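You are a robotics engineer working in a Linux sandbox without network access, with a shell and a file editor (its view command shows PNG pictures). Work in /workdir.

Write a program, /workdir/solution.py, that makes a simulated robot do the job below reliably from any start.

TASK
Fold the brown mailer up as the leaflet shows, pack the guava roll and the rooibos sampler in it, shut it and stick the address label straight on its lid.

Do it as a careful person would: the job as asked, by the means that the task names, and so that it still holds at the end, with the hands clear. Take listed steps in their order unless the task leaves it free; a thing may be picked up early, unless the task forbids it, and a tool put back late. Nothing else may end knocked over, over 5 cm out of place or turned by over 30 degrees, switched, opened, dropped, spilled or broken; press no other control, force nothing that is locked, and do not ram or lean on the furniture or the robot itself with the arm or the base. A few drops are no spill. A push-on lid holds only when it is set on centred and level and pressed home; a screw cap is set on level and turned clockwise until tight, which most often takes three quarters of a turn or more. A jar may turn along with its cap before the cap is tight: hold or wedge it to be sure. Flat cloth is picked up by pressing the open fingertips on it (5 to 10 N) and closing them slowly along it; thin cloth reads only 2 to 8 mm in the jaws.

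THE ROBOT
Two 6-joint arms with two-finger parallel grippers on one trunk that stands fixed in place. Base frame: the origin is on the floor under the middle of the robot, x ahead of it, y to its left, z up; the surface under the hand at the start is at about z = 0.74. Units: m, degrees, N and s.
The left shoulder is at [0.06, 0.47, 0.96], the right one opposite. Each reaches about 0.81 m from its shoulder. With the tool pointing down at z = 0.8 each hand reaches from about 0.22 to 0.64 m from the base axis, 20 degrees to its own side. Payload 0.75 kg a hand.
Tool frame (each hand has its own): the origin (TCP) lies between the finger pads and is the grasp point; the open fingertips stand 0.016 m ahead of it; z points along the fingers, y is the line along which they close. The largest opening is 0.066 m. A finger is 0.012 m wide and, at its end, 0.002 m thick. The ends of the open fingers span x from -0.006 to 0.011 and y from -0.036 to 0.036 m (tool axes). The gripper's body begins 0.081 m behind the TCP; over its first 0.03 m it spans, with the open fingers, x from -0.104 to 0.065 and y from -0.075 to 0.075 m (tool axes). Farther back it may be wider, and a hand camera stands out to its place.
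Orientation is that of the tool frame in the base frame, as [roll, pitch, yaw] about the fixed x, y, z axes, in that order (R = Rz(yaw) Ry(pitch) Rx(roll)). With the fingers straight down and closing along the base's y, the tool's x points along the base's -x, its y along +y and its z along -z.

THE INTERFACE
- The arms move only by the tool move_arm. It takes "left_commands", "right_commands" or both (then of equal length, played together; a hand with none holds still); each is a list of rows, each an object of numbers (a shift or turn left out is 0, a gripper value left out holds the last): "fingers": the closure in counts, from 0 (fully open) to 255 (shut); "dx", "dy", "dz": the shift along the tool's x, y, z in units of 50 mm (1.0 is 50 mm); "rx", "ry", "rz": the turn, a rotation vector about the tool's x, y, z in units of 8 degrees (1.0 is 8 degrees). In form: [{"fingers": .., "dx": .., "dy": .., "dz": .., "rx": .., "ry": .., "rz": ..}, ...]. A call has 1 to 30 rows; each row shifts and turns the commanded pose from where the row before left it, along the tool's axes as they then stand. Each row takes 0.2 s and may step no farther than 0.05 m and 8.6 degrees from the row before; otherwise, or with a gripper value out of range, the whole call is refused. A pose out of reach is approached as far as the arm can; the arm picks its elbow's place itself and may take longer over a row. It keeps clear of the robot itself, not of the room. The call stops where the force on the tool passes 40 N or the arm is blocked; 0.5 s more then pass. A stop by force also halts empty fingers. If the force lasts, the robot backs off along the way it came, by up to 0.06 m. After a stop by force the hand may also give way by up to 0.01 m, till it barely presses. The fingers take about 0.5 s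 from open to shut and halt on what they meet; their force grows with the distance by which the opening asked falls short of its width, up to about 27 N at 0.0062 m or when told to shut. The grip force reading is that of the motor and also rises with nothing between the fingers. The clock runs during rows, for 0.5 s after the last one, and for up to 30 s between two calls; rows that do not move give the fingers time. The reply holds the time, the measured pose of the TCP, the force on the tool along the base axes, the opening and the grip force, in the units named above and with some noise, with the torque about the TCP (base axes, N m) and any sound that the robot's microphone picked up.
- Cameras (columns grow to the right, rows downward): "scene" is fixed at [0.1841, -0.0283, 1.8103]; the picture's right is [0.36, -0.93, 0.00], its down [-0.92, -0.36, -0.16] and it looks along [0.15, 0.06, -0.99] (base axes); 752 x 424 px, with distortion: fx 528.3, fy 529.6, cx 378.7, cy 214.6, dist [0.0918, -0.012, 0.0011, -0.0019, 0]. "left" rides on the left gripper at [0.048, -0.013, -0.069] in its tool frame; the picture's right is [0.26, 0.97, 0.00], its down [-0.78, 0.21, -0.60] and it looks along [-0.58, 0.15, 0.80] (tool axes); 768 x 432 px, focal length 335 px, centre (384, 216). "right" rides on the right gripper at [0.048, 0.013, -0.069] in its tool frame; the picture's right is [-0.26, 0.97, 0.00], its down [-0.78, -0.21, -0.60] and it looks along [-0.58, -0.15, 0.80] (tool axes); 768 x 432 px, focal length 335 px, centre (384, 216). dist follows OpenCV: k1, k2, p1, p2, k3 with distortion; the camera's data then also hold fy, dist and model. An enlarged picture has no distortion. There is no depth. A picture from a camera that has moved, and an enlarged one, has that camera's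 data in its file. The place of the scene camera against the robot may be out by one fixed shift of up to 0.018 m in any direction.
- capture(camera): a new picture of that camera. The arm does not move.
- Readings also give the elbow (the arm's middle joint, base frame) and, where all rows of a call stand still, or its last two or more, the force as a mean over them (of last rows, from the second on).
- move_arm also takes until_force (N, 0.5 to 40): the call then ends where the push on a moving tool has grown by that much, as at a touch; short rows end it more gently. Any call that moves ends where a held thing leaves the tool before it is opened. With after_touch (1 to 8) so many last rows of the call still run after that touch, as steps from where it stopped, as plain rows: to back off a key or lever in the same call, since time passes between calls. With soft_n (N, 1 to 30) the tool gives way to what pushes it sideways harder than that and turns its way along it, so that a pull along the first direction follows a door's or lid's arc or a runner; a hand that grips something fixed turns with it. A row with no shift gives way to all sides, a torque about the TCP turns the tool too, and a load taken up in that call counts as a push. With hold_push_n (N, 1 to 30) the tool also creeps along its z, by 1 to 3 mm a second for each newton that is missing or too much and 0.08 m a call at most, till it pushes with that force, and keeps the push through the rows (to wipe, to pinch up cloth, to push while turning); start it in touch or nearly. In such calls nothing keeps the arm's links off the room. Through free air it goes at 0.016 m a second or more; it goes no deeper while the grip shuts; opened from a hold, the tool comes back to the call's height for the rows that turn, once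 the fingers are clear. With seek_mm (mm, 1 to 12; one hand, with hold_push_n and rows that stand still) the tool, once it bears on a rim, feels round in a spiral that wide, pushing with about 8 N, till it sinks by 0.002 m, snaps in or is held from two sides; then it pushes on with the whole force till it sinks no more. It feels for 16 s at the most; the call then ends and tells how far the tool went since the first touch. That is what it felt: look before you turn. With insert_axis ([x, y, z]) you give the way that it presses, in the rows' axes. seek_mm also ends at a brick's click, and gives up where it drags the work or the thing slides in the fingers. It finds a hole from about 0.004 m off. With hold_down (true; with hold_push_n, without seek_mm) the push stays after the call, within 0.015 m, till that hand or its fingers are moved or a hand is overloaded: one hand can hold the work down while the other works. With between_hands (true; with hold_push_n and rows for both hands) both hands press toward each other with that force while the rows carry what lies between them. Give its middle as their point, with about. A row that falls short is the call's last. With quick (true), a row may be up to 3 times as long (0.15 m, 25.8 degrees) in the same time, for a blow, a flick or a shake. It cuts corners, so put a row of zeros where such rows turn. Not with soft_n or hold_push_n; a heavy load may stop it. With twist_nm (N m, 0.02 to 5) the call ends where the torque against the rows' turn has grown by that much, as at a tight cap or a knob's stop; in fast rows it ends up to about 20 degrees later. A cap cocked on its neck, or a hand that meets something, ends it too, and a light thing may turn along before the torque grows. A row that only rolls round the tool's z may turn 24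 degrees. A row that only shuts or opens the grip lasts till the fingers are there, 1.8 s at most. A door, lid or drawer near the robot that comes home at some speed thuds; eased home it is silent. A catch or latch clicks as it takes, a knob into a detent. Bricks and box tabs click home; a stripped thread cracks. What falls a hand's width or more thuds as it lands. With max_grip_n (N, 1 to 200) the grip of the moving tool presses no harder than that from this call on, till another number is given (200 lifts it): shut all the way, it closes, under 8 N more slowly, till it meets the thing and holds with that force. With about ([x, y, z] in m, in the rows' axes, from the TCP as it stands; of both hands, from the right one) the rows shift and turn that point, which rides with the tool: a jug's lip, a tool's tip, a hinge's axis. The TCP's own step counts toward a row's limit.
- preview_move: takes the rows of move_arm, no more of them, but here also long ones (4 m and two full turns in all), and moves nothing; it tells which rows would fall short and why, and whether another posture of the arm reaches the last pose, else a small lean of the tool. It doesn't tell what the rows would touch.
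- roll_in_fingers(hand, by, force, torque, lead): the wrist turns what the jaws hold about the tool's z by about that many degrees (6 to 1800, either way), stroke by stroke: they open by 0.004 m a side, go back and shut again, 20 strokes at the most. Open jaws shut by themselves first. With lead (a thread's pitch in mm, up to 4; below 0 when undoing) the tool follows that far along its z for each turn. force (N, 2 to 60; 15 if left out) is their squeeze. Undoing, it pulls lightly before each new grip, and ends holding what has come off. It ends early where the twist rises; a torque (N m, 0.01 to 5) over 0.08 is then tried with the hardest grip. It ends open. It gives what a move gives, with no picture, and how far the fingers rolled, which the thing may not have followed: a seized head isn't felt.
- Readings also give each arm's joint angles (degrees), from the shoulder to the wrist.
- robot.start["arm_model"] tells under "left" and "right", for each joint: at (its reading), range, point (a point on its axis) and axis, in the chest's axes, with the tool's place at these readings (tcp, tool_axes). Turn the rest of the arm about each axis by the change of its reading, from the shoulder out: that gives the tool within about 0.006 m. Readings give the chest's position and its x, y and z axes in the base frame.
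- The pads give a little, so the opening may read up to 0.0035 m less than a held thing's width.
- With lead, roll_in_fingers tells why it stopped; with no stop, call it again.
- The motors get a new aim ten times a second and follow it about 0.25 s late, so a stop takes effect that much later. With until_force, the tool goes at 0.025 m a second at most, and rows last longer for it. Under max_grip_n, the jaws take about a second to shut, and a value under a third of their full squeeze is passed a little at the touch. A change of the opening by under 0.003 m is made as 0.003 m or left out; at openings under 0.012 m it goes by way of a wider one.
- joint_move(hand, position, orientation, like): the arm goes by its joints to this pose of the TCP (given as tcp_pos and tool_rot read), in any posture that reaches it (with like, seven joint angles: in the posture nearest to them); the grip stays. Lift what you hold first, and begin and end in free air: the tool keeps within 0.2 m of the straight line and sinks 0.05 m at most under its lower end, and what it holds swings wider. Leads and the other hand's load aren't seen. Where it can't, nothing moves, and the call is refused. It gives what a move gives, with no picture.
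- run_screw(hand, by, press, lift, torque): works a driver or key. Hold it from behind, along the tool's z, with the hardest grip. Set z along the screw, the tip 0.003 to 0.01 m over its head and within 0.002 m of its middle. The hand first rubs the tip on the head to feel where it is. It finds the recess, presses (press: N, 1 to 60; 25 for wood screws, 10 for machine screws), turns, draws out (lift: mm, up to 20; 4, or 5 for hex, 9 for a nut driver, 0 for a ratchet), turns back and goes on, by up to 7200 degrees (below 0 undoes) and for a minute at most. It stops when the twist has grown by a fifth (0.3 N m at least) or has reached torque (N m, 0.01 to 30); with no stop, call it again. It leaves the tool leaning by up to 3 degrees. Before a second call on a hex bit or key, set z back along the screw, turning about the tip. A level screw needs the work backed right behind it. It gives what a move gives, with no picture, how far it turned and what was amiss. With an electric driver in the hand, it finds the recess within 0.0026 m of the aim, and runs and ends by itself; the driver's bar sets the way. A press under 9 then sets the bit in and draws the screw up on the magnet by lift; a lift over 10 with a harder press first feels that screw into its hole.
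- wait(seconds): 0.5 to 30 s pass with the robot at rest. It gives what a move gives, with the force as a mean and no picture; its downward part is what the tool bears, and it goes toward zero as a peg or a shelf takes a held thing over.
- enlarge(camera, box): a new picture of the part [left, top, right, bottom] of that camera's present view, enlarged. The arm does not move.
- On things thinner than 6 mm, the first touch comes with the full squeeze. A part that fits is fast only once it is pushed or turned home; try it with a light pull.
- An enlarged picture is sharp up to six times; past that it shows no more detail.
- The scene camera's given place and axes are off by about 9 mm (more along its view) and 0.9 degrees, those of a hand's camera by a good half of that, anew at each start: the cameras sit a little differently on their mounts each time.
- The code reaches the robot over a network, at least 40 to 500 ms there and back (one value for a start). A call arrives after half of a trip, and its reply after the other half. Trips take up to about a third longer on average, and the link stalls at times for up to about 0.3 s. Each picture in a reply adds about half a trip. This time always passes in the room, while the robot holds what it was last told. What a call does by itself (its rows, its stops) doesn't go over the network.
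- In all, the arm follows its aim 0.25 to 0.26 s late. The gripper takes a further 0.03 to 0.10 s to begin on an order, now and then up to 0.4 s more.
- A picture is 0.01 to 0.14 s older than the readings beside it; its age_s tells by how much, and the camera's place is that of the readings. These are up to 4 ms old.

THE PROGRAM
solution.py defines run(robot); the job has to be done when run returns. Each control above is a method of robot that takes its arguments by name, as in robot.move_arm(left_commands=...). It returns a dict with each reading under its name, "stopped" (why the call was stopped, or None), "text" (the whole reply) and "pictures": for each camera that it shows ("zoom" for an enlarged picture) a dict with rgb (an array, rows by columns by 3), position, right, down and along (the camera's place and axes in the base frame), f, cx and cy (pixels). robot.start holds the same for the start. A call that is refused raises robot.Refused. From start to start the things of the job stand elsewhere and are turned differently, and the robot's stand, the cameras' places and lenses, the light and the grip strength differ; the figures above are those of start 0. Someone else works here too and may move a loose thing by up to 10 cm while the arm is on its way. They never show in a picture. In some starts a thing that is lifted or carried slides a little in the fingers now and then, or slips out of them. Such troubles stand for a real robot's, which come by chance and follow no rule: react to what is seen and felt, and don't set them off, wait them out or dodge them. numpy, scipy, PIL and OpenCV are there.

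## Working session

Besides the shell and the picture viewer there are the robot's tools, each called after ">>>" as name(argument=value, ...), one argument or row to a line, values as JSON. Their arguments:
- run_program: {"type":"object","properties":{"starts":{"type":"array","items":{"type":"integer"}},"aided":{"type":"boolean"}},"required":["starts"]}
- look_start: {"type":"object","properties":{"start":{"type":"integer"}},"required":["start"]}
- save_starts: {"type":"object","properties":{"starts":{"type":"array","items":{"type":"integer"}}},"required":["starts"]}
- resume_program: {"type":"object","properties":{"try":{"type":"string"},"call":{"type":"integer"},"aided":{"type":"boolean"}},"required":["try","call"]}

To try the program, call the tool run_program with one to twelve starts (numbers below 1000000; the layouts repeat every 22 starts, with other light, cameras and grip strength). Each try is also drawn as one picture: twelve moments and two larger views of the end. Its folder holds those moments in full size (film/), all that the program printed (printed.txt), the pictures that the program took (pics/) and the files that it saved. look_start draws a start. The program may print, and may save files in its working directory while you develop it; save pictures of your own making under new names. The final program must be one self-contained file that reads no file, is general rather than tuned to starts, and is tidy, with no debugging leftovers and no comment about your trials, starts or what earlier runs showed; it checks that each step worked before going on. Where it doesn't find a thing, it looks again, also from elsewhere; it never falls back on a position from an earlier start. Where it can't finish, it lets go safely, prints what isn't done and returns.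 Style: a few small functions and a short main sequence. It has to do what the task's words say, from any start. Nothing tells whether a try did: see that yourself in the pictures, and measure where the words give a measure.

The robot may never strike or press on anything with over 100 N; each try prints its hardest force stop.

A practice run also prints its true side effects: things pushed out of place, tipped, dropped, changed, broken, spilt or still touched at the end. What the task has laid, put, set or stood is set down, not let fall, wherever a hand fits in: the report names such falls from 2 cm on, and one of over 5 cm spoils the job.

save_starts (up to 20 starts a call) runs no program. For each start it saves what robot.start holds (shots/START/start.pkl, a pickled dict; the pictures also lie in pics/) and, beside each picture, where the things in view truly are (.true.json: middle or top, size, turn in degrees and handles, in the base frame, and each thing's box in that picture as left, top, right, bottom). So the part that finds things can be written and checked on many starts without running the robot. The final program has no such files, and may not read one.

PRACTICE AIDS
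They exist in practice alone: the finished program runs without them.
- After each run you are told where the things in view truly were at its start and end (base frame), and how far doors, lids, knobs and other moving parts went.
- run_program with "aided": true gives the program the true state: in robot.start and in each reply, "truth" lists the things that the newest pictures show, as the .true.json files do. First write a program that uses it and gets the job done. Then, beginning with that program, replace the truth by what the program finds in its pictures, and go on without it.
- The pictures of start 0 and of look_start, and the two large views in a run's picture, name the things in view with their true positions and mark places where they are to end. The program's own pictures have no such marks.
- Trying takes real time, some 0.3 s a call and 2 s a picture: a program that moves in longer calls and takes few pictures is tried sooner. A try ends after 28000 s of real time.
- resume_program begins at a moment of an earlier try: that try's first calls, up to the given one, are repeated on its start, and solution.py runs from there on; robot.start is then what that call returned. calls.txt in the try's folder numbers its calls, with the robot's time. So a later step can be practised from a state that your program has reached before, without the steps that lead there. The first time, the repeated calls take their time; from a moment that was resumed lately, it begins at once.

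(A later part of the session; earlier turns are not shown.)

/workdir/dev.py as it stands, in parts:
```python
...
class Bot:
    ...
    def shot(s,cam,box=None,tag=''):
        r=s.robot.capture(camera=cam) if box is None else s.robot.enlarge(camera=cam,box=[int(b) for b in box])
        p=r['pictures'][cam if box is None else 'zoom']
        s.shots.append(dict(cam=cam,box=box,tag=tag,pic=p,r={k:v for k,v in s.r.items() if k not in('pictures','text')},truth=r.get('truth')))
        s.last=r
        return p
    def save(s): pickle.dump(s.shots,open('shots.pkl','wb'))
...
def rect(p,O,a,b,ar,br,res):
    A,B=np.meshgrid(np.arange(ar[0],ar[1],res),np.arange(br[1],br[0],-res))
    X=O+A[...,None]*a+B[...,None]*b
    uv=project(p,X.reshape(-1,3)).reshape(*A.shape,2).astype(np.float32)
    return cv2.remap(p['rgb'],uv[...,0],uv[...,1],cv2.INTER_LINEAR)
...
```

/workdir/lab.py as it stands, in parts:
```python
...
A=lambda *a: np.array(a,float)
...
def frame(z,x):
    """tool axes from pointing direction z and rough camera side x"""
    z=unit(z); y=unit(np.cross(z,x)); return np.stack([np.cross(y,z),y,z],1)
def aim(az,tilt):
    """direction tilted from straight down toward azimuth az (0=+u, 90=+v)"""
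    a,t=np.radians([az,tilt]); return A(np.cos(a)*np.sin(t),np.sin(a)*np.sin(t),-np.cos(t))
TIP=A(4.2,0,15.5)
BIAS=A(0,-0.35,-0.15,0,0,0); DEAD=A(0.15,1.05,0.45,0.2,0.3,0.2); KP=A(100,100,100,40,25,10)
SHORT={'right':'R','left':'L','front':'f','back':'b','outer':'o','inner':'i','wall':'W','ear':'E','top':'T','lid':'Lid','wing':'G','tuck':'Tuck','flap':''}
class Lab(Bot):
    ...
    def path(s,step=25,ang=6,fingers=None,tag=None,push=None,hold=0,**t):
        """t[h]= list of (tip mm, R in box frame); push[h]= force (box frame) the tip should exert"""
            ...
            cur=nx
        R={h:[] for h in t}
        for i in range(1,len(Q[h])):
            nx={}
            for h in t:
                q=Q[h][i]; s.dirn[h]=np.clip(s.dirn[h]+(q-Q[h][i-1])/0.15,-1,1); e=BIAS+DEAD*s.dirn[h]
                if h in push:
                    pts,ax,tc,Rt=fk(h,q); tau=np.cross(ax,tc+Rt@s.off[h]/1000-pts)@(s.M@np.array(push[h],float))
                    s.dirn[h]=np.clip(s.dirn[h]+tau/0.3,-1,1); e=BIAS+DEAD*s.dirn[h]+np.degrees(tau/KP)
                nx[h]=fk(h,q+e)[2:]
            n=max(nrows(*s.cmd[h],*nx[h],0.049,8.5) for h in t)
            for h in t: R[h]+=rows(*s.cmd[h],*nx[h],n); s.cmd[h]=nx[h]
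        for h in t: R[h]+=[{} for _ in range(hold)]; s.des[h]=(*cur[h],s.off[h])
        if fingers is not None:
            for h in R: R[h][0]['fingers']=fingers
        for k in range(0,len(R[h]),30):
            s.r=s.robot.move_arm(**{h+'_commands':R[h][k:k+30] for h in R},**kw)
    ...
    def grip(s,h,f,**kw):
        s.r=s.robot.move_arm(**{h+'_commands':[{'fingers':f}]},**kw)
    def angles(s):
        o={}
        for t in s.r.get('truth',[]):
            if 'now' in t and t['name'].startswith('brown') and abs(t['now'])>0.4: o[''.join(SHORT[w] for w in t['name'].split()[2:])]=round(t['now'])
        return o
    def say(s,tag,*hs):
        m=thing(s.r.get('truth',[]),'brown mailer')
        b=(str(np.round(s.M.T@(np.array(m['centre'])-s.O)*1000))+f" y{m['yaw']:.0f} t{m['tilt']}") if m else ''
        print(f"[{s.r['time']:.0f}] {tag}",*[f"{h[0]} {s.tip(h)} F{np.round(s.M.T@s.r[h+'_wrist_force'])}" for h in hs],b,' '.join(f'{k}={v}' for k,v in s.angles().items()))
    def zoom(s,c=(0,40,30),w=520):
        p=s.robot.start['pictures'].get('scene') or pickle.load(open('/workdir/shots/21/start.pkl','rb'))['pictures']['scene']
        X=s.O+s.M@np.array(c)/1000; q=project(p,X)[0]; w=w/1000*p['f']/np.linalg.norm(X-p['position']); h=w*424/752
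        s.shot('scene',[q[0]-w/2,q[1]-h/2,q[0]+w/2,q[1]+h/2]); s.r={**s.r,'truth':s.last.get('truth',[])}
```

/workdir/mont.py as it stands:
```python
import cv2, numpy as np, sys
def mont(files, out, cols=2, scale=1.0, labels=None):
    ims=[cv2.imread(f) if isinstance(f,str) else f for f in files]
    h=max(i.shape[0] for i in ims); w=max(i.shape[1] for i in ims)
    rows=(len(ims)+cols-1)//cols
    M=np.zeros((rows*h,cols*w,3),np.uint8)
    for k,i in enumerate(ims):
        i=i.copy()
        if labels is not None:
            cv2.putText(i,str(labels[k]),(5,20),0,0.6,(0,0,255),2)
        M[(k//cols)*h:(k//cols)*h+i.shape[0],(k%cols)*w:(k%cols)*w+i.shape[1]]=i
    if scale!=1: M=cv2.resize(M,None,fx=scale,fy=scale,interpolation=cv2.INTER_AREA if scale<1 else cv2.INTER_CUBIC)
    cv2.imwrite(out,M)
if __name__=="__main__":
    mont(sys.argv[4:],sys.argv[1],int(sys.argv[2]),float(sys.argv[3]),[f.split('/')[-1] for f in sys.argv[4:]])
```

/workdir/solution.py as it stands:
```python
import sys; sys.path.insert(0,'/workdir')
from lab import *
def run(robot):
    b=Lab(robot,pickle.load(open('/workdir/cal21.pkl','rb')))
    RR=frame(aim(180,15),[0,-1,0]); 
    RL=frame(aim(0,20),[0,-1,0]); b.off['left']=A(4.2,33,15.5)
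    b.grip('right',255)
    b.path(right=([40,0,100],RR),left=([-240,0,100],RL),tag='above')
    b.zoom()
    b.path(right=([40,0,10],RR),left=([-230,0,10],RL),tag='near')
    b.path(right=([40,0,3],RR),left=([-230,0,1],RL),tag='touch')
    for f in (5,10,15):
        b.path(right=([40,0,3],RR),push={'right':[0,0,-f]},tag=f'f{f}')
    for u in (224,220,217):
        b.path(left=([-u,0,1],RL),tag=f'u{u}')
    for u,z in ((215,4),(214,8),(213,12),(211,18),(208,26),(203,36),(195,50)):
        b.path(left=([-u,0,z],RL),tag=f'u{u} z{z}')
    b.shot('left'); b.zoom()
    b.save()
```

>>> run_program(
  starts=[21],
  aided=true,
)

```text
start 21: the program ran to its end; ended at 10 s after 9 calls; force stops 1, the hardest at 42 N; side effects: none; picture: runs/010_start21/film.png
truly, at the start (base frame, m): brown mailer middle [0.325, -0.013, 0.741], turned -91.0 degrees; guava roll middle [0.374, 0.287, 0.748], turned 177.0 degrees; brown mailer inside top [0.329, -0.013, 0.743], turned -91.0 degrees; rooibos sampler middle [0.407, 0.42, 0.749], turned 110.0 degrees; address label middle [0.282, -0.319, 0.815], turned -119.0 degrees; brown mailer right outer wall middle [0.322, -0.136, 0.741], turned to -0.0 degrees (shut 90.0, open 0.0); brown mailer back wall middle [0.411, -0.015, 0.741], turned to -0.0 degrees (shut 90.0, open 0.0); brown mailer right back ear middle [0.407, -0.13, 0.741], turned to 0.0 degrees (shut 90.0, open 0.0); brown mailer right wall top middle [0.322, -0.169, 0.741], turned to 0.0 degrees (shut 90.0, open 0.0); brown mailer front wall middle [0.239, -0.011, 0.741], turned to 0.0 degrees (shut 90.0, open 0.0); brown mailer right front ear middle [0.238, -0.126, 0.741], turned to -0.0 degrees (shut 90.0, open 0.0); brown mailer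 right inner wall middle [0.321, -0.201, 0.741], turned to 0.0 degrees (shut 90.0, open 0.0); brown mailer right lid wing middle [0.494, -0.12, 0.741], turned to 0.0 degrees (shut 90.0, open 0.0); brown mailer lid middle [0.496, -0.017, 0.741], turned to -0.0 degrees (shut 90.0, open 0.0); brown mailer left outer wall middle [0.328, 0.11, 0.741], turned to -0.0 degrees (shut 90.0, open 0.0); brown mailer left back ear middle [0.412, 0.1, 0.741], turned to 0.0 degrees (shut 90.0, open 0.0)
truly, at the end (base frame, m): brown mailer middle [0.324, -0.017, 0.742], turned -91.0 degrees; guava roll middle [0.374, 0.287, 0.748], turned 177.0 degrees; brown mailer inside top [0.328, -0.018, 0.743], turned -91.0 degrees; rooibos sampler middle [0.407, 0.42, 0.749], turned 110.0 degrees; address label middle [0.282, -0.319, 0.815], turned -119.0 degrees; brown mailer left inner wall middle [0.328, 0.171, 0.742], turned to -0.0 degrees (shut 90.0, open 0.0); brown mailer left wall top middle [0.327, 0.138, 0.742], turned to 0.0 degrees (shut 90.0, open 0.0); brown mailer right outer wall middle [0.321, -0.14, 0.742], turned to 0.0 degrees (shut 90.0, open 0.0); brown mailer left outer wall middle [0.326, 0.106, 0.742], turned to 0.1 degrees (shut 90.0, open 0.0); brown mailer back wall middle [0.41, -0.019, 0.742], turned to -0.0 degrees (shut 90.0, open 0.0); brown mailer front wall middle [0.238, -0.016, 0.742], turned to 0.1 degrees (shut 90.0, open 0.0); brown mailer right back ear middle [0.406, -0.134, 0.742], turned to 0.0 degrees (shut 90.0, open 0.0); brown mailer right wall top middle [0.32, -0.173, 0.742], turned to 0.0 degrees (shut 90.0, open 0.0); brown mailer right front ear middle [0.237, -0.13, 0.742], turned to 0.0 degrees (shut 90.0, open 0.0); brown mailer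 left back ear middle [0.411, 0.096, 0.742], turned to 0.1 degrees (shut 90.0, open 0.0); brown mailer left front ear middle [0.241, 0.099, 0.742], turned to 0.1 degrees (shut 90.0, open 0.0)
truly, parts that move: brown mailer right outer wall turns from 90 (shut) to 0 (open) degrees: -0 at the start, -0 to -0 on the way, 0 at the end; brown mailer back wall turns from 90 (shut) to 0 (open) degrees: -0 at the start, -0 to -0 on the way, -0 at the end; brown mailer right back ear turns from 90 (shut) to 0 (open) degrees: 0 at the start, 0 to 0 on the way, 0 at the end; brown mailer right wall top turns from 90 (shut) to 0 (open) degrees: 0 at the start, 0 to 0 on the way, 0 at the end; brown mailer front wall turns from 90 (shut) to 0 (open) degrees: 0 at the start, 0 to 0.1 on the way, 0.1 at the end; brown mailer right front ear turns from 90 (shut) to 0 (open) degrees: -0 at the start, -0 to -0 on the way, 0 at the end; brown mailer right inner wall turns from 90 (shut) to 0 (open) degrees: 0 at the start, 0 to 0 on the way, 0 at the end; brown mailer right lid wing turns from 90 (shut) to 0 (open) degrees: 0 at the start, 0 to 0 on the way, 0 at the end
[4] above r [ 40.8  -1.4 102.5] F[-2.  2.  5.] l [-240.8    1.2  100.7] F[0. 2. 5.] [-0. -0.  1.] y-91 t0 
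[6] near r [39.3  1.8 12.6] F[-3.  2.  5.] l [-231.6    0.5   12. ] F[-4. -4.  4.] [-0. -0.  1.] y-91 t0 
[6] touch r [39.3  1.6  4. ] F[-1.  1.  4.] l [-231.8    0.1    2.2] F[-5. -6.  6.] [-0. -0.  1.] y-91 t0 
[7] f5 r [39.8  1.4  3. ] F[-9.  6. 13.] [-0. -0.  1.] y-91 t0 
[8] f10 r [40.   1.4  3. ] F[-12.   7.  23.] [-0. -0.  1.] y-91 t0 
STOP stopped in row 1 (right hand): the force on the tool passed its limit at 42 N (the readings are from after the stop); the commanded pose is now the measured one
[9] abort r [39.6  0.2  4.9] F[ 6. -5.  2.] [ 5. -1.  1.] y-91 t0
```

```bash
cd /workdir; sed -i 's/KP=A(100,100,100,40,25,10)/KP=A(100,265,227,78,37,10)/' lab.py; sed -i 's/for f in (5,10,15)/for f in (4,8,12)/' solution.py
```

```text
(no output)
```

>>> run_program(
  starts=[21],
  aided=true,
)

```text
start 21: the program ran to its end; ended at 18 s after 20 calls; force stops 0; side effects: parcel is still touched; picture: runs/011_start21/film.png
truly, at the start (base frame, m): brown mailer middle [0.325, -0.013, 0.741], turned -91.0 degrees; guava roll middle [0.374, 0.287, 0.748], turned 177.0 degrees; brown mailer inside top [0.329, -0.013, 0.743], turned -91.0 degrees; rooibos sampler middle [0.407, 0.42, 0.749], turned 110.0 degrees; address label middle [0.282, -0.319, 0.815], turned -119.0 degrees; brown mailer right outer wall middle [0.322, -0.136, 0.741], turned to -0.0 degrees (shut 90.0, open 0.0); brown mailer back wall middle [0.411, -0.015, 0.741], turned to -0.0 degrees (shut 90.0, open 0.0); brown mailer right back ear middle [0.407, -0.13, 0.741], turned to 0.0 degrees (shut 90.0, open 0.0); brown mailer right wall top middle [0.322, -0.169, 0.741], turned to 0.0 degrees (shut 90.0, open 0.0); brown mailer front wall middle [0.239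, -0.011, 0.741], turned to 0.0 degrees (shut 90.0, open 0.0); brown mailer right front ear middle [0.238, -0.126, 0.741], turned to -0.0 degrees (shut 90.0, open 0.0); brown mailer right inner wall middle [0.321, -0.201, 0.741], turned to 0.0 degrees (shut 90.0, open 0.0); brown mailer right lid wing middle [0.494, -0.12, 0.741], turned to 0.0 degrees (shut 90.0, open 0.0); brown mailer lid middle [0.496, -0.017, 0.741], turned to -0.0 degrees (shut 90.0, open 0.0); brown mailer left outer wall middle [0.328, 0.11, 0.741], turned to -0.0 degrees (shut 90.0, open 0.0); brown mailer left back ear middle [0.412, 0.1, 0.741], turned to 0.0 degrees (shut 90.0, open 0.0)
truly, at the end (base frame, m): brown mailer middle [0.324, -0.015, 0.741], turned -91.0 degrees; guava roll middle [0.374, 0.287, 0.748], turned 177.0 degrees; brown mailer inside top [0.328, -0.015, 0.743], turned -91.0 degrees; rooibos sampler middle [0.407, 0.42, 0.749], turned 110.0 degrees; address label middle [0.282, -0.319, 0.815], turned -119.0 degrees; brown mailer left wall top middle [0.327, 0.141, 0.742], turned to -0.0 degrees (shut 90.0, open 0.0); brown mailer left inner wall middle [0.328, 0.173, 0.742], turned to -0.0 degrees (shut 90.0, open 0.0); brown mailer right outer wall middle [0.321, -0.138, 0.742], turned to 0.0 degrees (shut 90.0, open 0.0); brown mailer left outer wall middle [0.327, 0.108, 0.742], turned to 0.0 degrees (shut 90.0, open 0.0); brown mailer back wall middle [0.41, -0.017, 0.741], turned to -0.0 degrees (shut 90.0, open 0.0); brown mailer front wall middle [0.238, -0.013, 0.742], turned to 0.0 degrees (shut 90.0, open 0.0); brown mailer right back ear middle [0.406, -0.131, 0.742], turned to 0.0 degrees (shut 90.0, open 0.0); brown mailer right wall top middle [0.32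, -0.17, 0.742], turned to -0.0 degrees (shut 90.0, open 0.0); brown mailer right front ear middle [0.237, -0.128, 0.742], turned to 0.0 degrees (shut 90.0, open 0.0); brown mailer left back ear middle [0.411, 0.098, 0.742], turned to 0.0 degrees (shut 90.0, open 0.0); brown mailer left front ear middle [0.242, 0.102, 0.742], turned to 0.0 degrees (shut 90.0, open 0.0)
truly, parts that move: brown mailer right outer wall turns from 90 (shut) to 0 (open) degrees: -0 at the start, -0 to -0 on the way, 0 at the end; brown mailer back wall turns from 90 (shut) to 0 (open) degrees: -0 at the start, -0 to -0 on the way, -0 at the end; brown mailer right back ear turns from 90 (shut) to 0 (open) degrees: 0 at the start, 0 to 0 on the way, 0 at the end; brown mailer right wall top turns from 90 (shut) to 0 (open) degrees: 0 at the start, 0 to 0 on the way, -0 at the end; brown mailer front wall turns from 90 (shut) to 0 (open) degrees: 0 at the start, 0 to 0 on the way, 0 at the end; brown mailer right front ear turns from 90 (shut) to 0 (open) degrees: -0 at the start, -0 to -0 on the way, 0 at the end; brown mailer right inner wall turns from 90 (shut) to 0 (open) degrees: 0 at the start, 0 to 0 on the way, 0 at the end; brown mailer right lid wing turns from 90 (shut) to 0 (open) degrees: 0 at the start, 0 to 0 on the way, 0 at the end
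[4] above r [ 41.   -1.4 102.2] F[-2.  2.  5.] l [-240.8    0.9  101. ] F[0. 2. 5.] [-0. -0.  1.] y-91 t0 
[6] near r [39.8  1.5 12.3] F[-2.  1.  5.] l [-231.8    0.7   11.6] F[-4. -3.  4.] [-0. -0.  1.] y-91 t0 
[6] touch r [39.6  1.8  4.5] F[-2.  1.  4.] l [-231.8    0.4    2. ] F[-6. -6.  6.] [-0. -0.  1.] y-91 t0 
[7] f4 r [40.5  1.4  3.2] F[-5.  3.  6.] [-0. -0.  1.] y-91 t0 
[8] f8 r [40.6  1.4  3. ] F[-10.   7.  10.] [-0. -0.  1.] y-91 t0 
[9] f12 r [42.1  0.6  3.1] F[-13.  10.  13.] [ 1. -1.  1.] y-91 t0 
[10] u224 l [-225.4    2.3    2.1] F[-7. -9.  5.] [ 2. -1.  1.] y-91 t0 
[11] u220 l [-220.7    0.8    2. ] F[-7. -8.  5.] [ 2. -1.  1.] y-91 t0 
[12] u217 l [-217.9    0.4    1.9] F[-8. -9.  7.] [ 2. -1.  1.] y-91 t0 
[12] u215 z4 l [-216.2    2.     5. ] F[-1. -2. -7.] [ 2. -1.  1.] y-91 t0 
[13] u214 z8 l [-214.8    1.6    8.7] F[-0. -1. -8.] [ 2. -1.  1.] y-91 t0 
[14] u213 z12 l [-213.3    2.3   12.4] F[-1. -2. -8.] [ 2. -1.  1.] y-91 t0 
[15] u211 z18 l [-210.8    1.6   18.6] F[-1. -2. -9.] [ 2. -1.  1.] y-91 t0 
[16] u208 z26 l [-207.8    1.3   27.7] F[-1. -1. -8.] [ 2. -1.  1.] y-91 t0 
[16] u203 z36 l [-203.     1.4   36.7] F[-2. -2. -8.] [ 2. -1.  1.] y-91 t0 
[17] u195 z50 l [-195.2    2.2   50.2] F[-2. -1. -9.] [ 2. -1.  1.] y-91 t0
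```

```bash
cd /workdir; python3 - <<'E'
s=open('/workdir/lab.py').read()
s=s.replace("s.dirn[h]=np.clip(s.dirn[h]+tau/0.3,-1,1); e=","s.dirn[h]=A(0,np.sign(tau[1]),0,0,0,0); e=")
open('/workdir/lab.py','w').write(s)
E
cat > solution.py <<'E'
import sys; sys.path.insert(0,'/workdir')
from lab import *
def run(robot):
    b=Lab(robot,pickle.load(open('/workdir/cal21.pkl','rb')))
    RR=frame(aim(180,15),[0,-1,0]); 
    RL=frame(aim(0,20),[0,-1,0]); b.off['left']=A(4.2,33,15.5)
    b.grip('right',255)
    b.path(right=([40,0,100],RR),left=([-240,0,100],RL),tag='above')
    b.zoom()
    b.path(right=([40,0,3],RR),left=([-230,0,1],RL),tag='touch')
    for f in (8,12,15):
        b.path(right=([40,0,3],RR),push={'right':[0,0,-f]},tag=f'f{f}')
    for u in (220,216,213):
        b.path(left=([-u,0,1],RL),tag=f'u{u}')
    for u,z in ((211,4),(210,8),(209,12),(207,18),(204,26),(199,36),(190,50)):
        b.path(left=([-u,0,z],RL),tag=f'u{u} z{z}')
    b.shot('left'); b.zoom()
    b.save()
E
```

```text
(no output)
```

>>> run_program(
  starts=[21],
  aided=true,
)

```text
start 21: the program ran to its end; ended at 17 s after 19 calls; force stops 0; side effects: parcel is still touched; parcel left inner is still touched; picture: runs/012_start21/film.png
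truly, at the start (base frame, m): brown mailer middle [0.325, -0.013, 0.741], turned -91.0 degrees; guava roll middle [0.374, 0.287, 0.748], turned 177.0 degrees; brown mailer inside top [0.329, -0.013, 0.743], turned -91.0 degrees; rooibos sampler middle [0.407, 0.42, 0.749], turned 110.0 degrees; address label middle [0.282, -0.319, 0.815], turned -119.0 degrees; brown mailer right outer wall middle [0.322, -0.136, 0.741], turned to -0.0 degrees (shut 90.0, open 0.0); brown mailer back wall middle [0.411, -0.015, 0.741], turned to -0.0 degrees (shut 90.0, open 0.0); brown mailer right back ear middle [0.407, -0.13, 0.741], turned to 0.0 degrees (shut 90.0, open 0.0); brown mailer right wall top middle [0.322, -0.169, 0.741], turned to 0.0 degrees (shut 90.0, open 0.0); brown mailer front wall middle [0.239, -0.011, 0.741], turned to 0.0 degrees (shut 90.0, open 0.0); brown mailer right front ear middle [0.238, -0.126, 0.741], turned to -0.0 degrees (shut 90.0, open 0.0); brown mailer right inner wall middle [0.321, -0.201, 0.741], turned to 0.0 degrees (shut 90.0, open 0.0); brown mailer right lid wing middle [0.494, -0.12, 0.741], turned to 0.0 degrees (shut 90.0, open 0.0); brown mailer lid middle [0.496, -0.017, 0.741], turned to -0.0 degrees (shut 90.0, open 0.0); brown mailer left outer wall middle [0.328, 0.11, 0.741], turned to -0.0 degrees (shut 90.0, open 0.0); brown mailer left back ear middle [0.412, 0.1, 0.741], turned to 0.0 degrees (shut 90.0, open 0.0)
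truly, at the end (base frame, m): brown mailer middle [0.325, -0.014, 0.741], turned -91.0 degrees; guava roll middle [0.374, 0.287, 0.748], turned 177.0 degrees; brown mailer inside top [0.329, -0.014, 0.743], turned -91.0 degrees; rooibos sampler middle [0.407, 0.42, 0.749], turned 110.0 degrees; address label middle [0.282, -0.319, 0.815], turned -119.0 degrees; brown mailer left inner wall middle [0.329, 0.162, 0.768], turned to 37.1 degrees (shut 90.0, open 0.0); brown mailer left wall top middle [0.328, 0.142, 0.744], turned to 15.3 degrees (shut 90.0, open 0.0); brown mailer right outer wall middle [0.322, -0.137, 0.742], turned to 0.0 degrees (shut 90.0, open 0.0); brown mailer left outer wall middle [0.327, 0.109, 0.742], turned to 1.4 degrees (shut 90.0, open 0.0); brown mailer back wall middle [0.411, -0.016, 0.741], turned to -0.0 degrees (shut 90.0, open 0.0); brown mailer front wall middle [0.239, -0.012, 0.742], turned to 0.0 degrees (shut 90.0, open 0.0); brown mailer right back ear middle [0.407, -0.13, 0.742], turned to 0.0 degrees (shut 90.0, open 0.0); brown mailer right wall top middle [0.321, -0.169, 0.742], turned to -0.0 degrees (shut 90.0, open 0.0); brown mailer right front ear middle [0.238, -0.127, 0.742], turned to 0.0 degrees (shut 90.0, open 0.0); brown mailer left back ear middle [0.412, 0.099, 0.742], turned to 0.0 degrees (shut 90.0, open 0.0); brown mailer left front ear middle [0.243, 0.103, 0.742], turned to 0.0 degrees (shut 90.0, open 0.0)
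truly, parts that move: brown mailer right outer wall turns from 90 (shut) to 0 (open) degrees: -0 at the start, -0 to -0 on the way, 0 at the end; brown mailer back wall turns from 90 (shut) to 0 (open) degrees: -0 at the start, -0 to -0 on the way, -0 at the end; brown mailer right back ear turns from 90 (shut) to 0 (open) degrees: 0 at the start, 0 to 0 on the way, 0 at the end; brown mailer right wall top turns from 90 (shut) to 0 (open) degrees: 0 at the start, 0 to 0 on the way, -0 at the end; brown mailer front wall turns from 90 (shut) to 0 (open) degrees: 0 at the start, 0 to 0 on the way, 0 at the end; brown mailer right front ear turns from 90 (shut) to 0 (open) degrees: -0 at the start, -0 to -0 on the way, 0 at the end; brown mailer right inner wall turns from 90 (shut) to 0 (open) degrees: 0 at the start, 0 to 0 on the way, 0 at the end; brown mailer right lid wing turns from 90 (shut) to 0 (open) degrees: 0 at the start, 0 to 0 on the way, 0 at the end
[4] above r [ 41.   -1.4 102.2] F[-2.  2.  5.] l [-240.8    0.9  101. ] F[0. 2. 5.] [-0. -0.  1.] y-91 t0 
[6] touch r [40.3  1.6  5.2] F[-2.  0.  5.] l [-231.3    1.2    3.2] F[-6. -7.  5.] [-0. -0.  1.] y-91 t0 
[6] f8 r [40.8  1.8  3.1] F[ 6. -4.  9.] [-0. -0.  1.] y-91 t0 
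[7] f12 r [40.8  1.8  3. ] F[-2.  2. 15.] [-0. -0.  1.] y-91 t0 
[8] f15 r [40.8  1.8  3. ] F[-9.  7. 16.] [-0. -0.  1.] y-91 t0 
[9] u220 l [-220.7    1.8    2. ] F[-7. -8.  5.] [-0. -0.  1.] y-91 t0 
[10] u216 l [-215.9    3.     2.5] F[ -7. -10.   4.] [-0. -0.  1.] y-91 t0 
[11] u213 l [-215.8    2.9    2. ] F[-11.  -9.   6.] [-0. -0.  1.] y-91 t0 
[11] u211 z4 l [-215.2    2.5    3.4] F[-6. -1. -9.] [ 1. -0.  1.] y-91 t0 LoW=1
[12] u210 z8 l [-215.2    2.6    6.6] F[-8. -0. -9.] [ 1. -0.  1.] y-91 t0 LWT=0 LoW=2
[13] u209 z12 l [-215.1    2.7    9.7] F[-8. -1. -8.] [ 1. -0.  1.] y-91 t0 LiW=2 LWT=2 LoW=2
[14] u207 z18 l [-214.2    2.5   16.1] F[-9. -2. -8.] [ 1. -0.  1.] y-91 t0 LiW=5 LWT=5 LoW=2
[15] u204 z26 l [-211.7    2.7   23.6] F[-10.  -3.  -7.] [ 1. -0.  1.] y-91 t0 LiW=10 LWT=10
[16] u199 z36 l [-206.3    2.6   34.4] F[-11.  -4.  -5.] [ 1. -0.  1.] y-91 t0 LiW=18 LWT=15
[16] u190 z50 l [-192.5    2.9   51.4] F[-4. -1. -7.] [ 1. -0.  1.] y-91 t0 LiW=37 LWT=15 LoW=1
```

```bash
cd /workdir
cat > solution.py <<'E'
import sys; sys.path.insert(0,'/workdir')
from lab import *
def run(robot):
    b=Lab(robot,pickle.load(open('/workdir/cal21.pkl','rb')))
    RR=frame(aim(180,25),[0,-1,0]); 
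    RL=frame(aim(0,20),[0,-1,0]); b.off['left']=A(4.2,33,15.5)
    b.grip('right',255)
    b.path(right=([50,-20,100],RR),left=([-160,80,100],RL))
    b.zoom((-90,60,20),300)
    b.path(right=([50,-20,3],RR),left=([-153,80,1],RL))
    b.path(right=([50,-20,3],RR),push={'right':[0,0,-12]})
    def P(th,r,off=0): 
        t=np.radians(th); return ([-90-r*np.cos(t)-off*np.sin(t),80,1.5+r*np.sin(t)-off*np.cos(t)],RL)
    b.path(left=P(0,48),tag='edge')
    b.path(left=[P(t,48) for t in(5,10,20,30)],tag='30')
    b.path(left=P(30,65),tag='rel')
    for th in (45,60,75,90,105,120,135,150):
        now=b.angles().get('LbE',0)
        b.path(left=[P(now,62,8),P(now,42,8)]+[P(t,42,2) for t in np.arange(now,th,15)]+[P(th,42,2)],tag=f'fold {th}')
        b.path(left=[P(th-15,48,2),P(th-40,66,2)],tag='  rel')
        if th in(90,150):
            for k in (2,10,20): b.r=robot.wait(seconds=k); b.say('   wait')
    b.shot('left'); b.zoom()
    b.save()
E
```

```text
(no output)
```

>>> run_program(
  starts=[21],
  aided=true,
)

```text
start 21: the program ran to its end; ended at 106 s after 32 calls; force stops 0; side effects: parcel is still touched; picture: runs/013_start21/film.png
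truly, at the start (base frame, m): brown mailer middle [0.325, -0.013, 0.741], turned -91.0 degrees; guava roll middle [0.374, 0.287, 0.748], turned 177.0 degrees; brown mailer inside top [0.329, -0.013, 0.743], turned -91.0 degrees; rooibos sampler middle [0.407, 0.42, 0.749], turned 110.0 degrees; address label middle [0.282, -0.319, 0.815], turned -119.0 degrees; brown mailer right outer wall middle [0.322, -0.136, 0.741], turned to -0.0 degrees (shut 90.0, open 0.0); brown mailer back wall middle [0.411, -0.015, 0.741], turned to -0.0 degrees (shut 90.0, open 0.0); brown mailer right back ear middle [0.407, -0.13, 0.741], turned to 0.0 degrees (shut 90.0, open 0.0); brown mailer right wall top middle [0.322, -0.169, 0.741], turned to 0.0 degrees (shut 90.0, open 0.0); brown mailer front wall middle [0.239, -0.011, 0.741], turned to 0.0 degrees (shut 90.0, open 0.0); brown mailer right front ear middle [0.238, -0.126, 0.741], turned to -0.0 degrees (shut 90.0, open 0.0); brown mailer right inner wall middle [0.321, -0.201, 0.741], turned to 0.0 degrees (shut 90.0, open 0.0); brown mailer right lid wing middle [0.494, -0.12, 0.741], turned to 0.0 degrees (shut 90.0, open 0.0); brown mailer lid middle [0.496, -0.017, 0.741], turned to -0.0 degrees (shut 90.0, open 0.0); brown mailer left outer wall middle [0.328, 0.11, 0.741], turned to -0.0 degrees (shut 90.0, open 0.0); brown mailer left back ear middle [0.412, 0.1, 0.741], turned to 0.0 degrees (shut 90.0, open 0.0)
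truly, at the end (base frame, m): brown mailer middle [0.326, -0.014, 0.741], turned -93.0 degrees; guava roll middle [0.374, 0.287, 0.748], turned 177.0 degrees; brown mailer inside top [0.33, -0.014, 0.743], turned -93.0 degrees; rooibos sampler middle [0.407, 0.42, 0.749], turned 110.0 degrees; address label middle [0.282, -0.319, 0.815], turned -119.0 degrees; brown mailer right outer wall middle [0.321, -0.137, 0.742], turned to 0.0 degrees (shut 90.0, open 0.0); brown mailer left back ear middle [0.415, 0.079, 0.766], turned to 74.8 degrees (shut 90.0, open 0.0); brown mailer front wall middle [0.241, -0.01, 0.742], turned to 0.0 degrees (shut 90.0, open 0.0); brown mailer right front ear middle [0.237, -0.125, 0.742], turned to 0.0 degrees (shut 90.0, open 0.0); brown mailer back wall middle [0.412, -0.018, 0.741], turned to -0.0 degrees (shut 90.0, open 0.0); brown mailer right wall top middle [0.32, -0.17, 0.742], turned to -0.0 degrees (shut 90.0, open 0.0); brown mailer right back ear middle [0.406, -0.133, 0.742], turned to 0.0 degrees (shut 90.0, open 0.0); brown mailer lid middle [0.497, -0.022, 0.741], turned to 0.0 degrees (shut 90.0, open 0.0); brown mailer left lid wing middle [0.502, 0.082, 0.742], turned to 0.0 degrees (shut 90.0, open 0.0); brown mailer right inner wall middle [0.318, -0.202, 0.742], turned to -0.0 degrees (shut 90.0, open 0.0); brown mailer left outer wall middle [0.332, 0.109, 0.741], turned to -0.0 degrees (shut 90.0, open 0.0)
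truly, parts that move: brown mailer right outer wall turns from 90 (shut) to 0 (open) degrees: -0 at the start, -0 to -0 on the way, 0 at the end; brown mailer back wall turns from 90 (shut) to 0 (open) degrees: -0 at the start, -0 to -0 on the way, -0 at the end; brown mailer right back ear turns from 90 (shut) to 0 (open) degrees: 0 at the start, 0 to 0 on the way, 0 at the end; brown mailer right wall top turns from 90 (shut) to 0 (open) degrees: 0 at the start, 0 to 0 on the way, -0 at the end; brown mailer front wall turns from 90 (shut) to 0 (open) degrees: 0 at the start, 0 to 0 on the way, 0 at the end; brown mailer right front ear turns from 90 (shut) to 0 (open) degrees: -0 at the start, -0 to -0 on the way, 0 at the end; brown mailer right inner wall turns from 90 (shut) to 0 (open) degrees: 0 at the start, 0 to 0 on the way, -0 at the end; brown mailer right lid wing turns from 90 (shut) to 0 (open) degrees: 0 at the start, 0 to 0 on the way, 0 at the end
[8] edge l [-142.1   81.6    1.7] F[-14. -13.   8.] [-0. -0.  1.] y-91 t0 
[9] 30 l [-138.5   82.    21.3] F[-5. -1. -8.] [-0. -0.  1.] y-91 t0 LbE=22
[10] rel l [-145.3   79.9   31. ] F[10. 12. -7.] [-0. -0.  1.] y-91 t0 LbE=4
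[12] fold 45 l [-126.3   82.5   26.8] F[-3. -2. -7.] [1. 1. 1.] y-92 t0 LbE=40
[13]   rel l [-158.4   81.5    4.5] F[ 6.  8. -2.] [1. 1. 1.] y-92 t0 LbE=17
[15] fold 60 l [-114.7   80.9   35.1] F[-6. -5. -4.] [1. 1. 1.] y-92 t0 LbE=56
[16]   rel l [-152.4   80.8   21.4] F[10. 12. -5.] [1. 1. 1.] y-92 t0 LbE=25
[18] fold 75 l [-106.2   81.3   40.9] F[-10. -11.   2.] [1. 1. 1.] y-92 t0 LbE=67
[19]   rel l [-143.3   80.7   35.7] F[ 9. 12. -5.] [1. 1. 1.] y-92 t0 LbE=31
[22] fold 90 l [-94.5  80.9  41.7] F[-12. -12.   2.] [1. 1. 1.] y-92 t0 LbE=82
[23]   rel l [-134.3   81.9   48.4] F[10. 13. -5.] [1. 1. 1.] y-92 t0 LbE=39
[25]    wait [1. 1. 1.] y-92 t0 LbE=39
[36]    wait [1. 1. 1.] y-93 t0 LbE=39
[56]    wait [1. 1. 1.] y-93 t0 LbE=39
[59] fold 105 l [-84.1  80.6  43. ] F[-12. -13.   2.] [1. 1. 1.] y-93 t0 LbE=96
[60]   rel l [-121.5   81.1   57.2] F[11. 13. -5.] [1. 1. 1.] y-93 t0 LbE=47
[62] fold 120 l [-73.3  81.8  37.2] F[-13. -12.   4.] [1. 1. 1.] y-93 t0 LbE=114
[64]   rel l [-104.8   81.4   63.1] F[11. 12. -5.] [1. 1. 1.] y-93 t0 LbE=57
[66] fold 135 l [-64.   79.7  30.6] F[-12. -13.   3.] [1. 1. 1.] y-93 t0 LbE=132
[68]   rel l [-88.1  81.   63. ] F[13. 12. -5.] [1. 1. 1.] y-93 t0 LbE=68
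[70] fold 150 l [-56.3  82.   24. ] F[-12. -10.   5.] [1. 1. 1.] y-93 t0 LbE=148
[71]   rel l [-71.2  79.9  58.1] F[14. 13. -6.] [1. 1. 1.] y-93 t0 LbE=81
[74]    wait [1. 1. 1.] y-93 t0 LbE=75
[85]    wait [1. 1. 1.] y-93 t0 LbE=75
[105]    wait [1. 1. 1.] y-93 t0 LbE=75
```

```bash
cd /workdir
python3 - <<'E'
s=open('/workdir/solution.py').read()
i=s.index("    for th in (45")
s=s[:i]+'''    for th,dw in ((105,0),(105,0),(105,0),(105,10),(105,30),(165,0),(175,0),(185,0),(185,10)):
        now=b.angles().get('LbE',0)
        b.path(left=[P(now,62,8),P(now,42,8)]+[P(t,42,2) for t in np.arange(now,th,15)]+[P(th,42,2)],tag=f'fold {th}')
        if dw: b.r=robot.wait(seconds=dw); b.say('   wait')
        b.path(left=[P(t,48,2) for t in np.arange(th-15,70,-15)]+[P(60,66,2)],hold=3,tag='  rel')
    b.shot('left'); b.zoom()
    b.save()
'''
open('/workdir/solution.py','w').write(s)
E
```

```text
(no output)
```

>>> run_program(
  starts=[21],
  aided=true,
)

```text
start 21: the program ran to its end; ended at 106 s after 31 calls; force stops 0; side effects: parcel is still touched; picture: runs/014_start21/film.png
truly, at the start (base frame, m): brown mailer middle [0.325, -0.013, 0.741], turned -91.0 degrees; guava roll middle [0.374, 0.287, 0.748], turned 177.0 degrees; brown mailer inside top [0.329, -0.013, 0.743], turned -91.0 degrees; rooibos sampler middle [0.407, 0.42, 0.749], turned 110.0 degrees; address label middle [0.282, -0.319, 0.815], turned -119.0 degrees; brown mailer right outer wall middle [0.322, -0.136, 0.741], turned to -0.0 degrees (shut 90.0, open 0.0); brown mailer back wall middle [0.411, -0.015, 0.741], turned to -0.0 degrees (shut 90.0, open 0.0); brown mailer right back ear middle [0.407, -0.13, 0.741], turned to 0.0 degrees (shut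 90.0, open 0.0); brown mailer right wall top middle [0.322, -0.169, 0.741], turned to 0.0 degrees (shut 90.0, open 0.0); brown mailer front wall middle [0.239, -0.011, 0.741], turned to 0.0 degrees (shut 90.0, open 0.0); brown mailer right front ear middle [0.238, -0.126, 0.741], turned to -0.0 degrees (shut 90.0, open 0.0); brown mailer right inner wall middle [0.321, -0.201, 0.741], turned to 0.0 degrees (shut 90.0, open 0.0); brown mailer right lid wing middle [0.494, -0.12, 0.741], turned to 0.0 degrees (shut 90.0, open 0.0); brown mailer lid middle [0.496, -0.017, 0.741], turned to -0.0 degrees (shut 90.0, open 0.0); brown mailer left outer wall middle [0.328, 0.11, 0.741], turned to -0.0 degrees (shut 90.0, open 0.0); brown mailer left back ear middle [0.412, 0.1, 0.741], turned to 0.0 degrees (shut 90.0, open 0.0)
truly, at the end (base frame, m): brown mailer middle [0.328, -0.016, 0.741], turned -94.0 degrees; guava roll middle [0.374, 0.287, 0.748], turned 177.0 degrees; brown mailer inside top [0.332, -0.016, 0.743], turned -94.0 degrees; rooibos sampler middle [0.407, 0.42, 0.749], turned 110.0 degrees; address label middle [0.282, -0.319, 0.815], turned -119.0 degrees; brown mailer left back ear middle [0.418, 0.062, 0.766], turned to 103.6 degrees (shut 90.0, open 0.0); brown mailer right outer wall middle [0.319, -0.139, 0.742], turned to 0.0 degrees (shut 90.0, open 0.0); brown mailer front wall middle [0.242, -0.01, 0.742], turned to 0.0 degrees (shut 90.0, open 0.0); brown mailer right front ear middle [0.235, -0.125, 0.742], turned to 0.0 degrees (shut 90.0, open 0.0); brown mailer right wall top middle [0.317, -0.171, 0.742], turned to -0.0 degrees (shut 90.0, open 0.0); brown mailer left outer wall middle [0.336, 0.107, 0.742], turned to 0.0 degrees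 (shut 90.0, open 0.0); brown mailer back wall middle [0.414, -0.022, 0.741], turned to -0.0 degrees (shut 90.0, open 0.0); brown mailer right back ear middle [0.404, -0.136, 0.742], turned to 0.0 degrees (shut 90.0, open 0.0); brown mailer left wall top middle [0.339, 0.139, 0.742], turned to -0.0 degrees (shut 90.0, open 0.0); brown mailer left lid wing middle [0.506, 0.075, 0.742], turned to 0.0 degrees (shut 90.0, open 0.0); brown mailer right inner wall middle [0.315, -0.204, 0.742], turned to -0.0 degrees (shut 90.0, open 0.0)
truly, parts that move: brown mailer right outer wall turns from 90 (shut) to 0 (open) degrees: -0 at the start, -0 to -0 on the way, 0 at the end; brown mailer back wall turns from 90 (shut) to 0 (open) degrees: -0 at the start, -0 to -0 on the way, -0 at the end; brown mailer right back ear turns from 90 (shut) to 0 (open) degrees: 0 at the start, 0 to 0 on the way, 0 at the end; brown mailer right wall top turns from 90 (shut) to 0 (open) degrees: 0 at the start, 0 to 0 on the way, -0 at the end; brown mailer front wall turns from 90 (shut) to 0 (open) degrees: 0 at the start, 0 to 0 on the way, 0 at the end; brown mailer right front ear turns from 90 (shut) to 0 (open) degrees: -0 at the start, -0 to -0 on the way, 0 at the end; brown mailer right inner wall turns from 90 (shut) to 0 (open) degrees: 0 at the start, 0 to 0 on the way, -0 at the end; brown mailer right lid wing turns from 90 (shut) to 0 (open) degrees: 0 at the start, 0 to 0 on the way, 0 at the end
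[8] edge l [-142.    82.3    1.7] F[-13. -13.   8.] [-0. -0.  1.] y-91 t0 
[9] 30 l [-133.    79.1   23. ] F[-3. -2. -7.] [-0. -0.  1.] y-91 t0 
[10] rel l [-145.8   79.6   30.8] F[ 9. 11. -6.] [-0. -0.  1.] y-91 t0 
[13] fold 105 l [-84.2  80.3  41.5] F[-12. -12.   2.] [2. 1. 1.] y-92 t0 LbE=4
[15]   rel l [-126.8   81.6   55.6] F[11. 14. -6.] [2. 1. 1.] y-92 t0 LbE=4
[18] fold 105 l [-83.3  82.5  41.8] F[-12. -12.   2.] [2. 2. 1.] y-93 t0 LbE=96
[20]   rel l [-125.2   81.4   55.9] F[11. 12. -4.] [2. 2. 1.] y-93 t0 LbE=46
[22] fold 105 l [-84.4  81.1  41.3] F[-12. -13.   2.] [2. 2. 1.] y-93 t0 LbE=94
[24]   rel l [-123.1   80.9   54.7] F[10. 13. -4.] [2. 2. 1.] y-93 t0 LbE=48
[26] fold 105 l [-82.2  80.8  41.6] F[-11. -12.   2.] [2. 2. 1.] y-93 t0 LbE=97
[36]    wait [2. 2. 1.] y-93 t0 LbE=98
[38]   rel l [-125.    81.2   54.7] F[11. 13. -4.] [2. 2. 1.] y-93 t0 LbE=57
[40] fold 105 l [-84.1  80.1  42.2] F[-11. -11.   1.] [2. 2. 1.] y-93 t0 LbE=95
[71]    wait [2. 2. 1.] y-93 t0 LbE=95
[73]   rel l [-126.3   80.9   54.7] F[10. 13. -5.] [2. 2. 1.] y-93 t0 LbE=57
[75] fold 165 l [-51.6  81.4  14.2] F[-12. -11.   4.] [2. 2. 1.] y-93 t0 LbE=164
[78]   rel l [-125.6   81.    55.7] F[12. 13. -4.] [2. 2. 1.] y-93 t0 LbE=84
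[81] fold 175 l [-49.3  81.5   9.2] F[-15. -14.  10.] [2. 2. 1.] y-93 t0 LbE=172
[84]   rel l [-124.5   80.4   53.4] F[10. 12. -5.] [2. 2. 1.] y-93 t0 LbE=91
[86] fold 185 l [-48.6  82.6   8.9] F[-18. -15.  17.] [2. 2. 1.] y-93 t0 LbE=172
[89]   rel l [-126.5   78.7   54.8] F[12. 13. -4.] [3. 2. 1.] y-93 t0 LbE=95
[92] fold 185 l [-48.8  83.3   8.9] F[-20. -15.  16.] [3. 2. 1.] y-94 t0 LbE=172
[103]    wait [3. 3. 1.] y-94 t0 LbE=172
[106]   rel l [-125.9   80.1   54.4] F[10. 13. -4.] [3. 3. 1.] y-94 t0 LbE=104
```

```bash
cd /workdir
python3 - <<'E'
from dev import *
from mont import mont
import json
ims=[]
for i in range(22):
    s=pickle.load(open(f'shots/{i}/start.pkl','rb')); p=s['pictures']['scene']
    im=rect(p,np.array([0,0,0.74]),np.array([0,-1.,0]),np.array([1.,0,0]),(-0.5,0.6),(0.1,0.8),0.003).copy()
    for x in np.arange(0.2,0.8,0.1): cv2.line(im,(0,int((0.8-x)/0.003)),(12,int((0.8-x)/0.003)),(255,255,0),1)
    cv2.line(im,(166,0),(166,400),(255,255,0),1); cv2.line(im,(0,156),(400,156),(255,255,0),1)
    ims.append(im[...,::-1])
mont(ims,'v/a.png',4,1,list(range(22)))
s=pickle.load(open('shots/0/start.pkl','rb')); p=s['pictures']['scene']
cv2.imwrite('v/b.png',rect(p,np.array([0,0,0.833]),np.array([0,-1.,0]),np.array([1.,0,0]),(-0.6,0.6),(-0.1,0.3),0.002)[...,::-1])
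E
```

```text
(no output)
```

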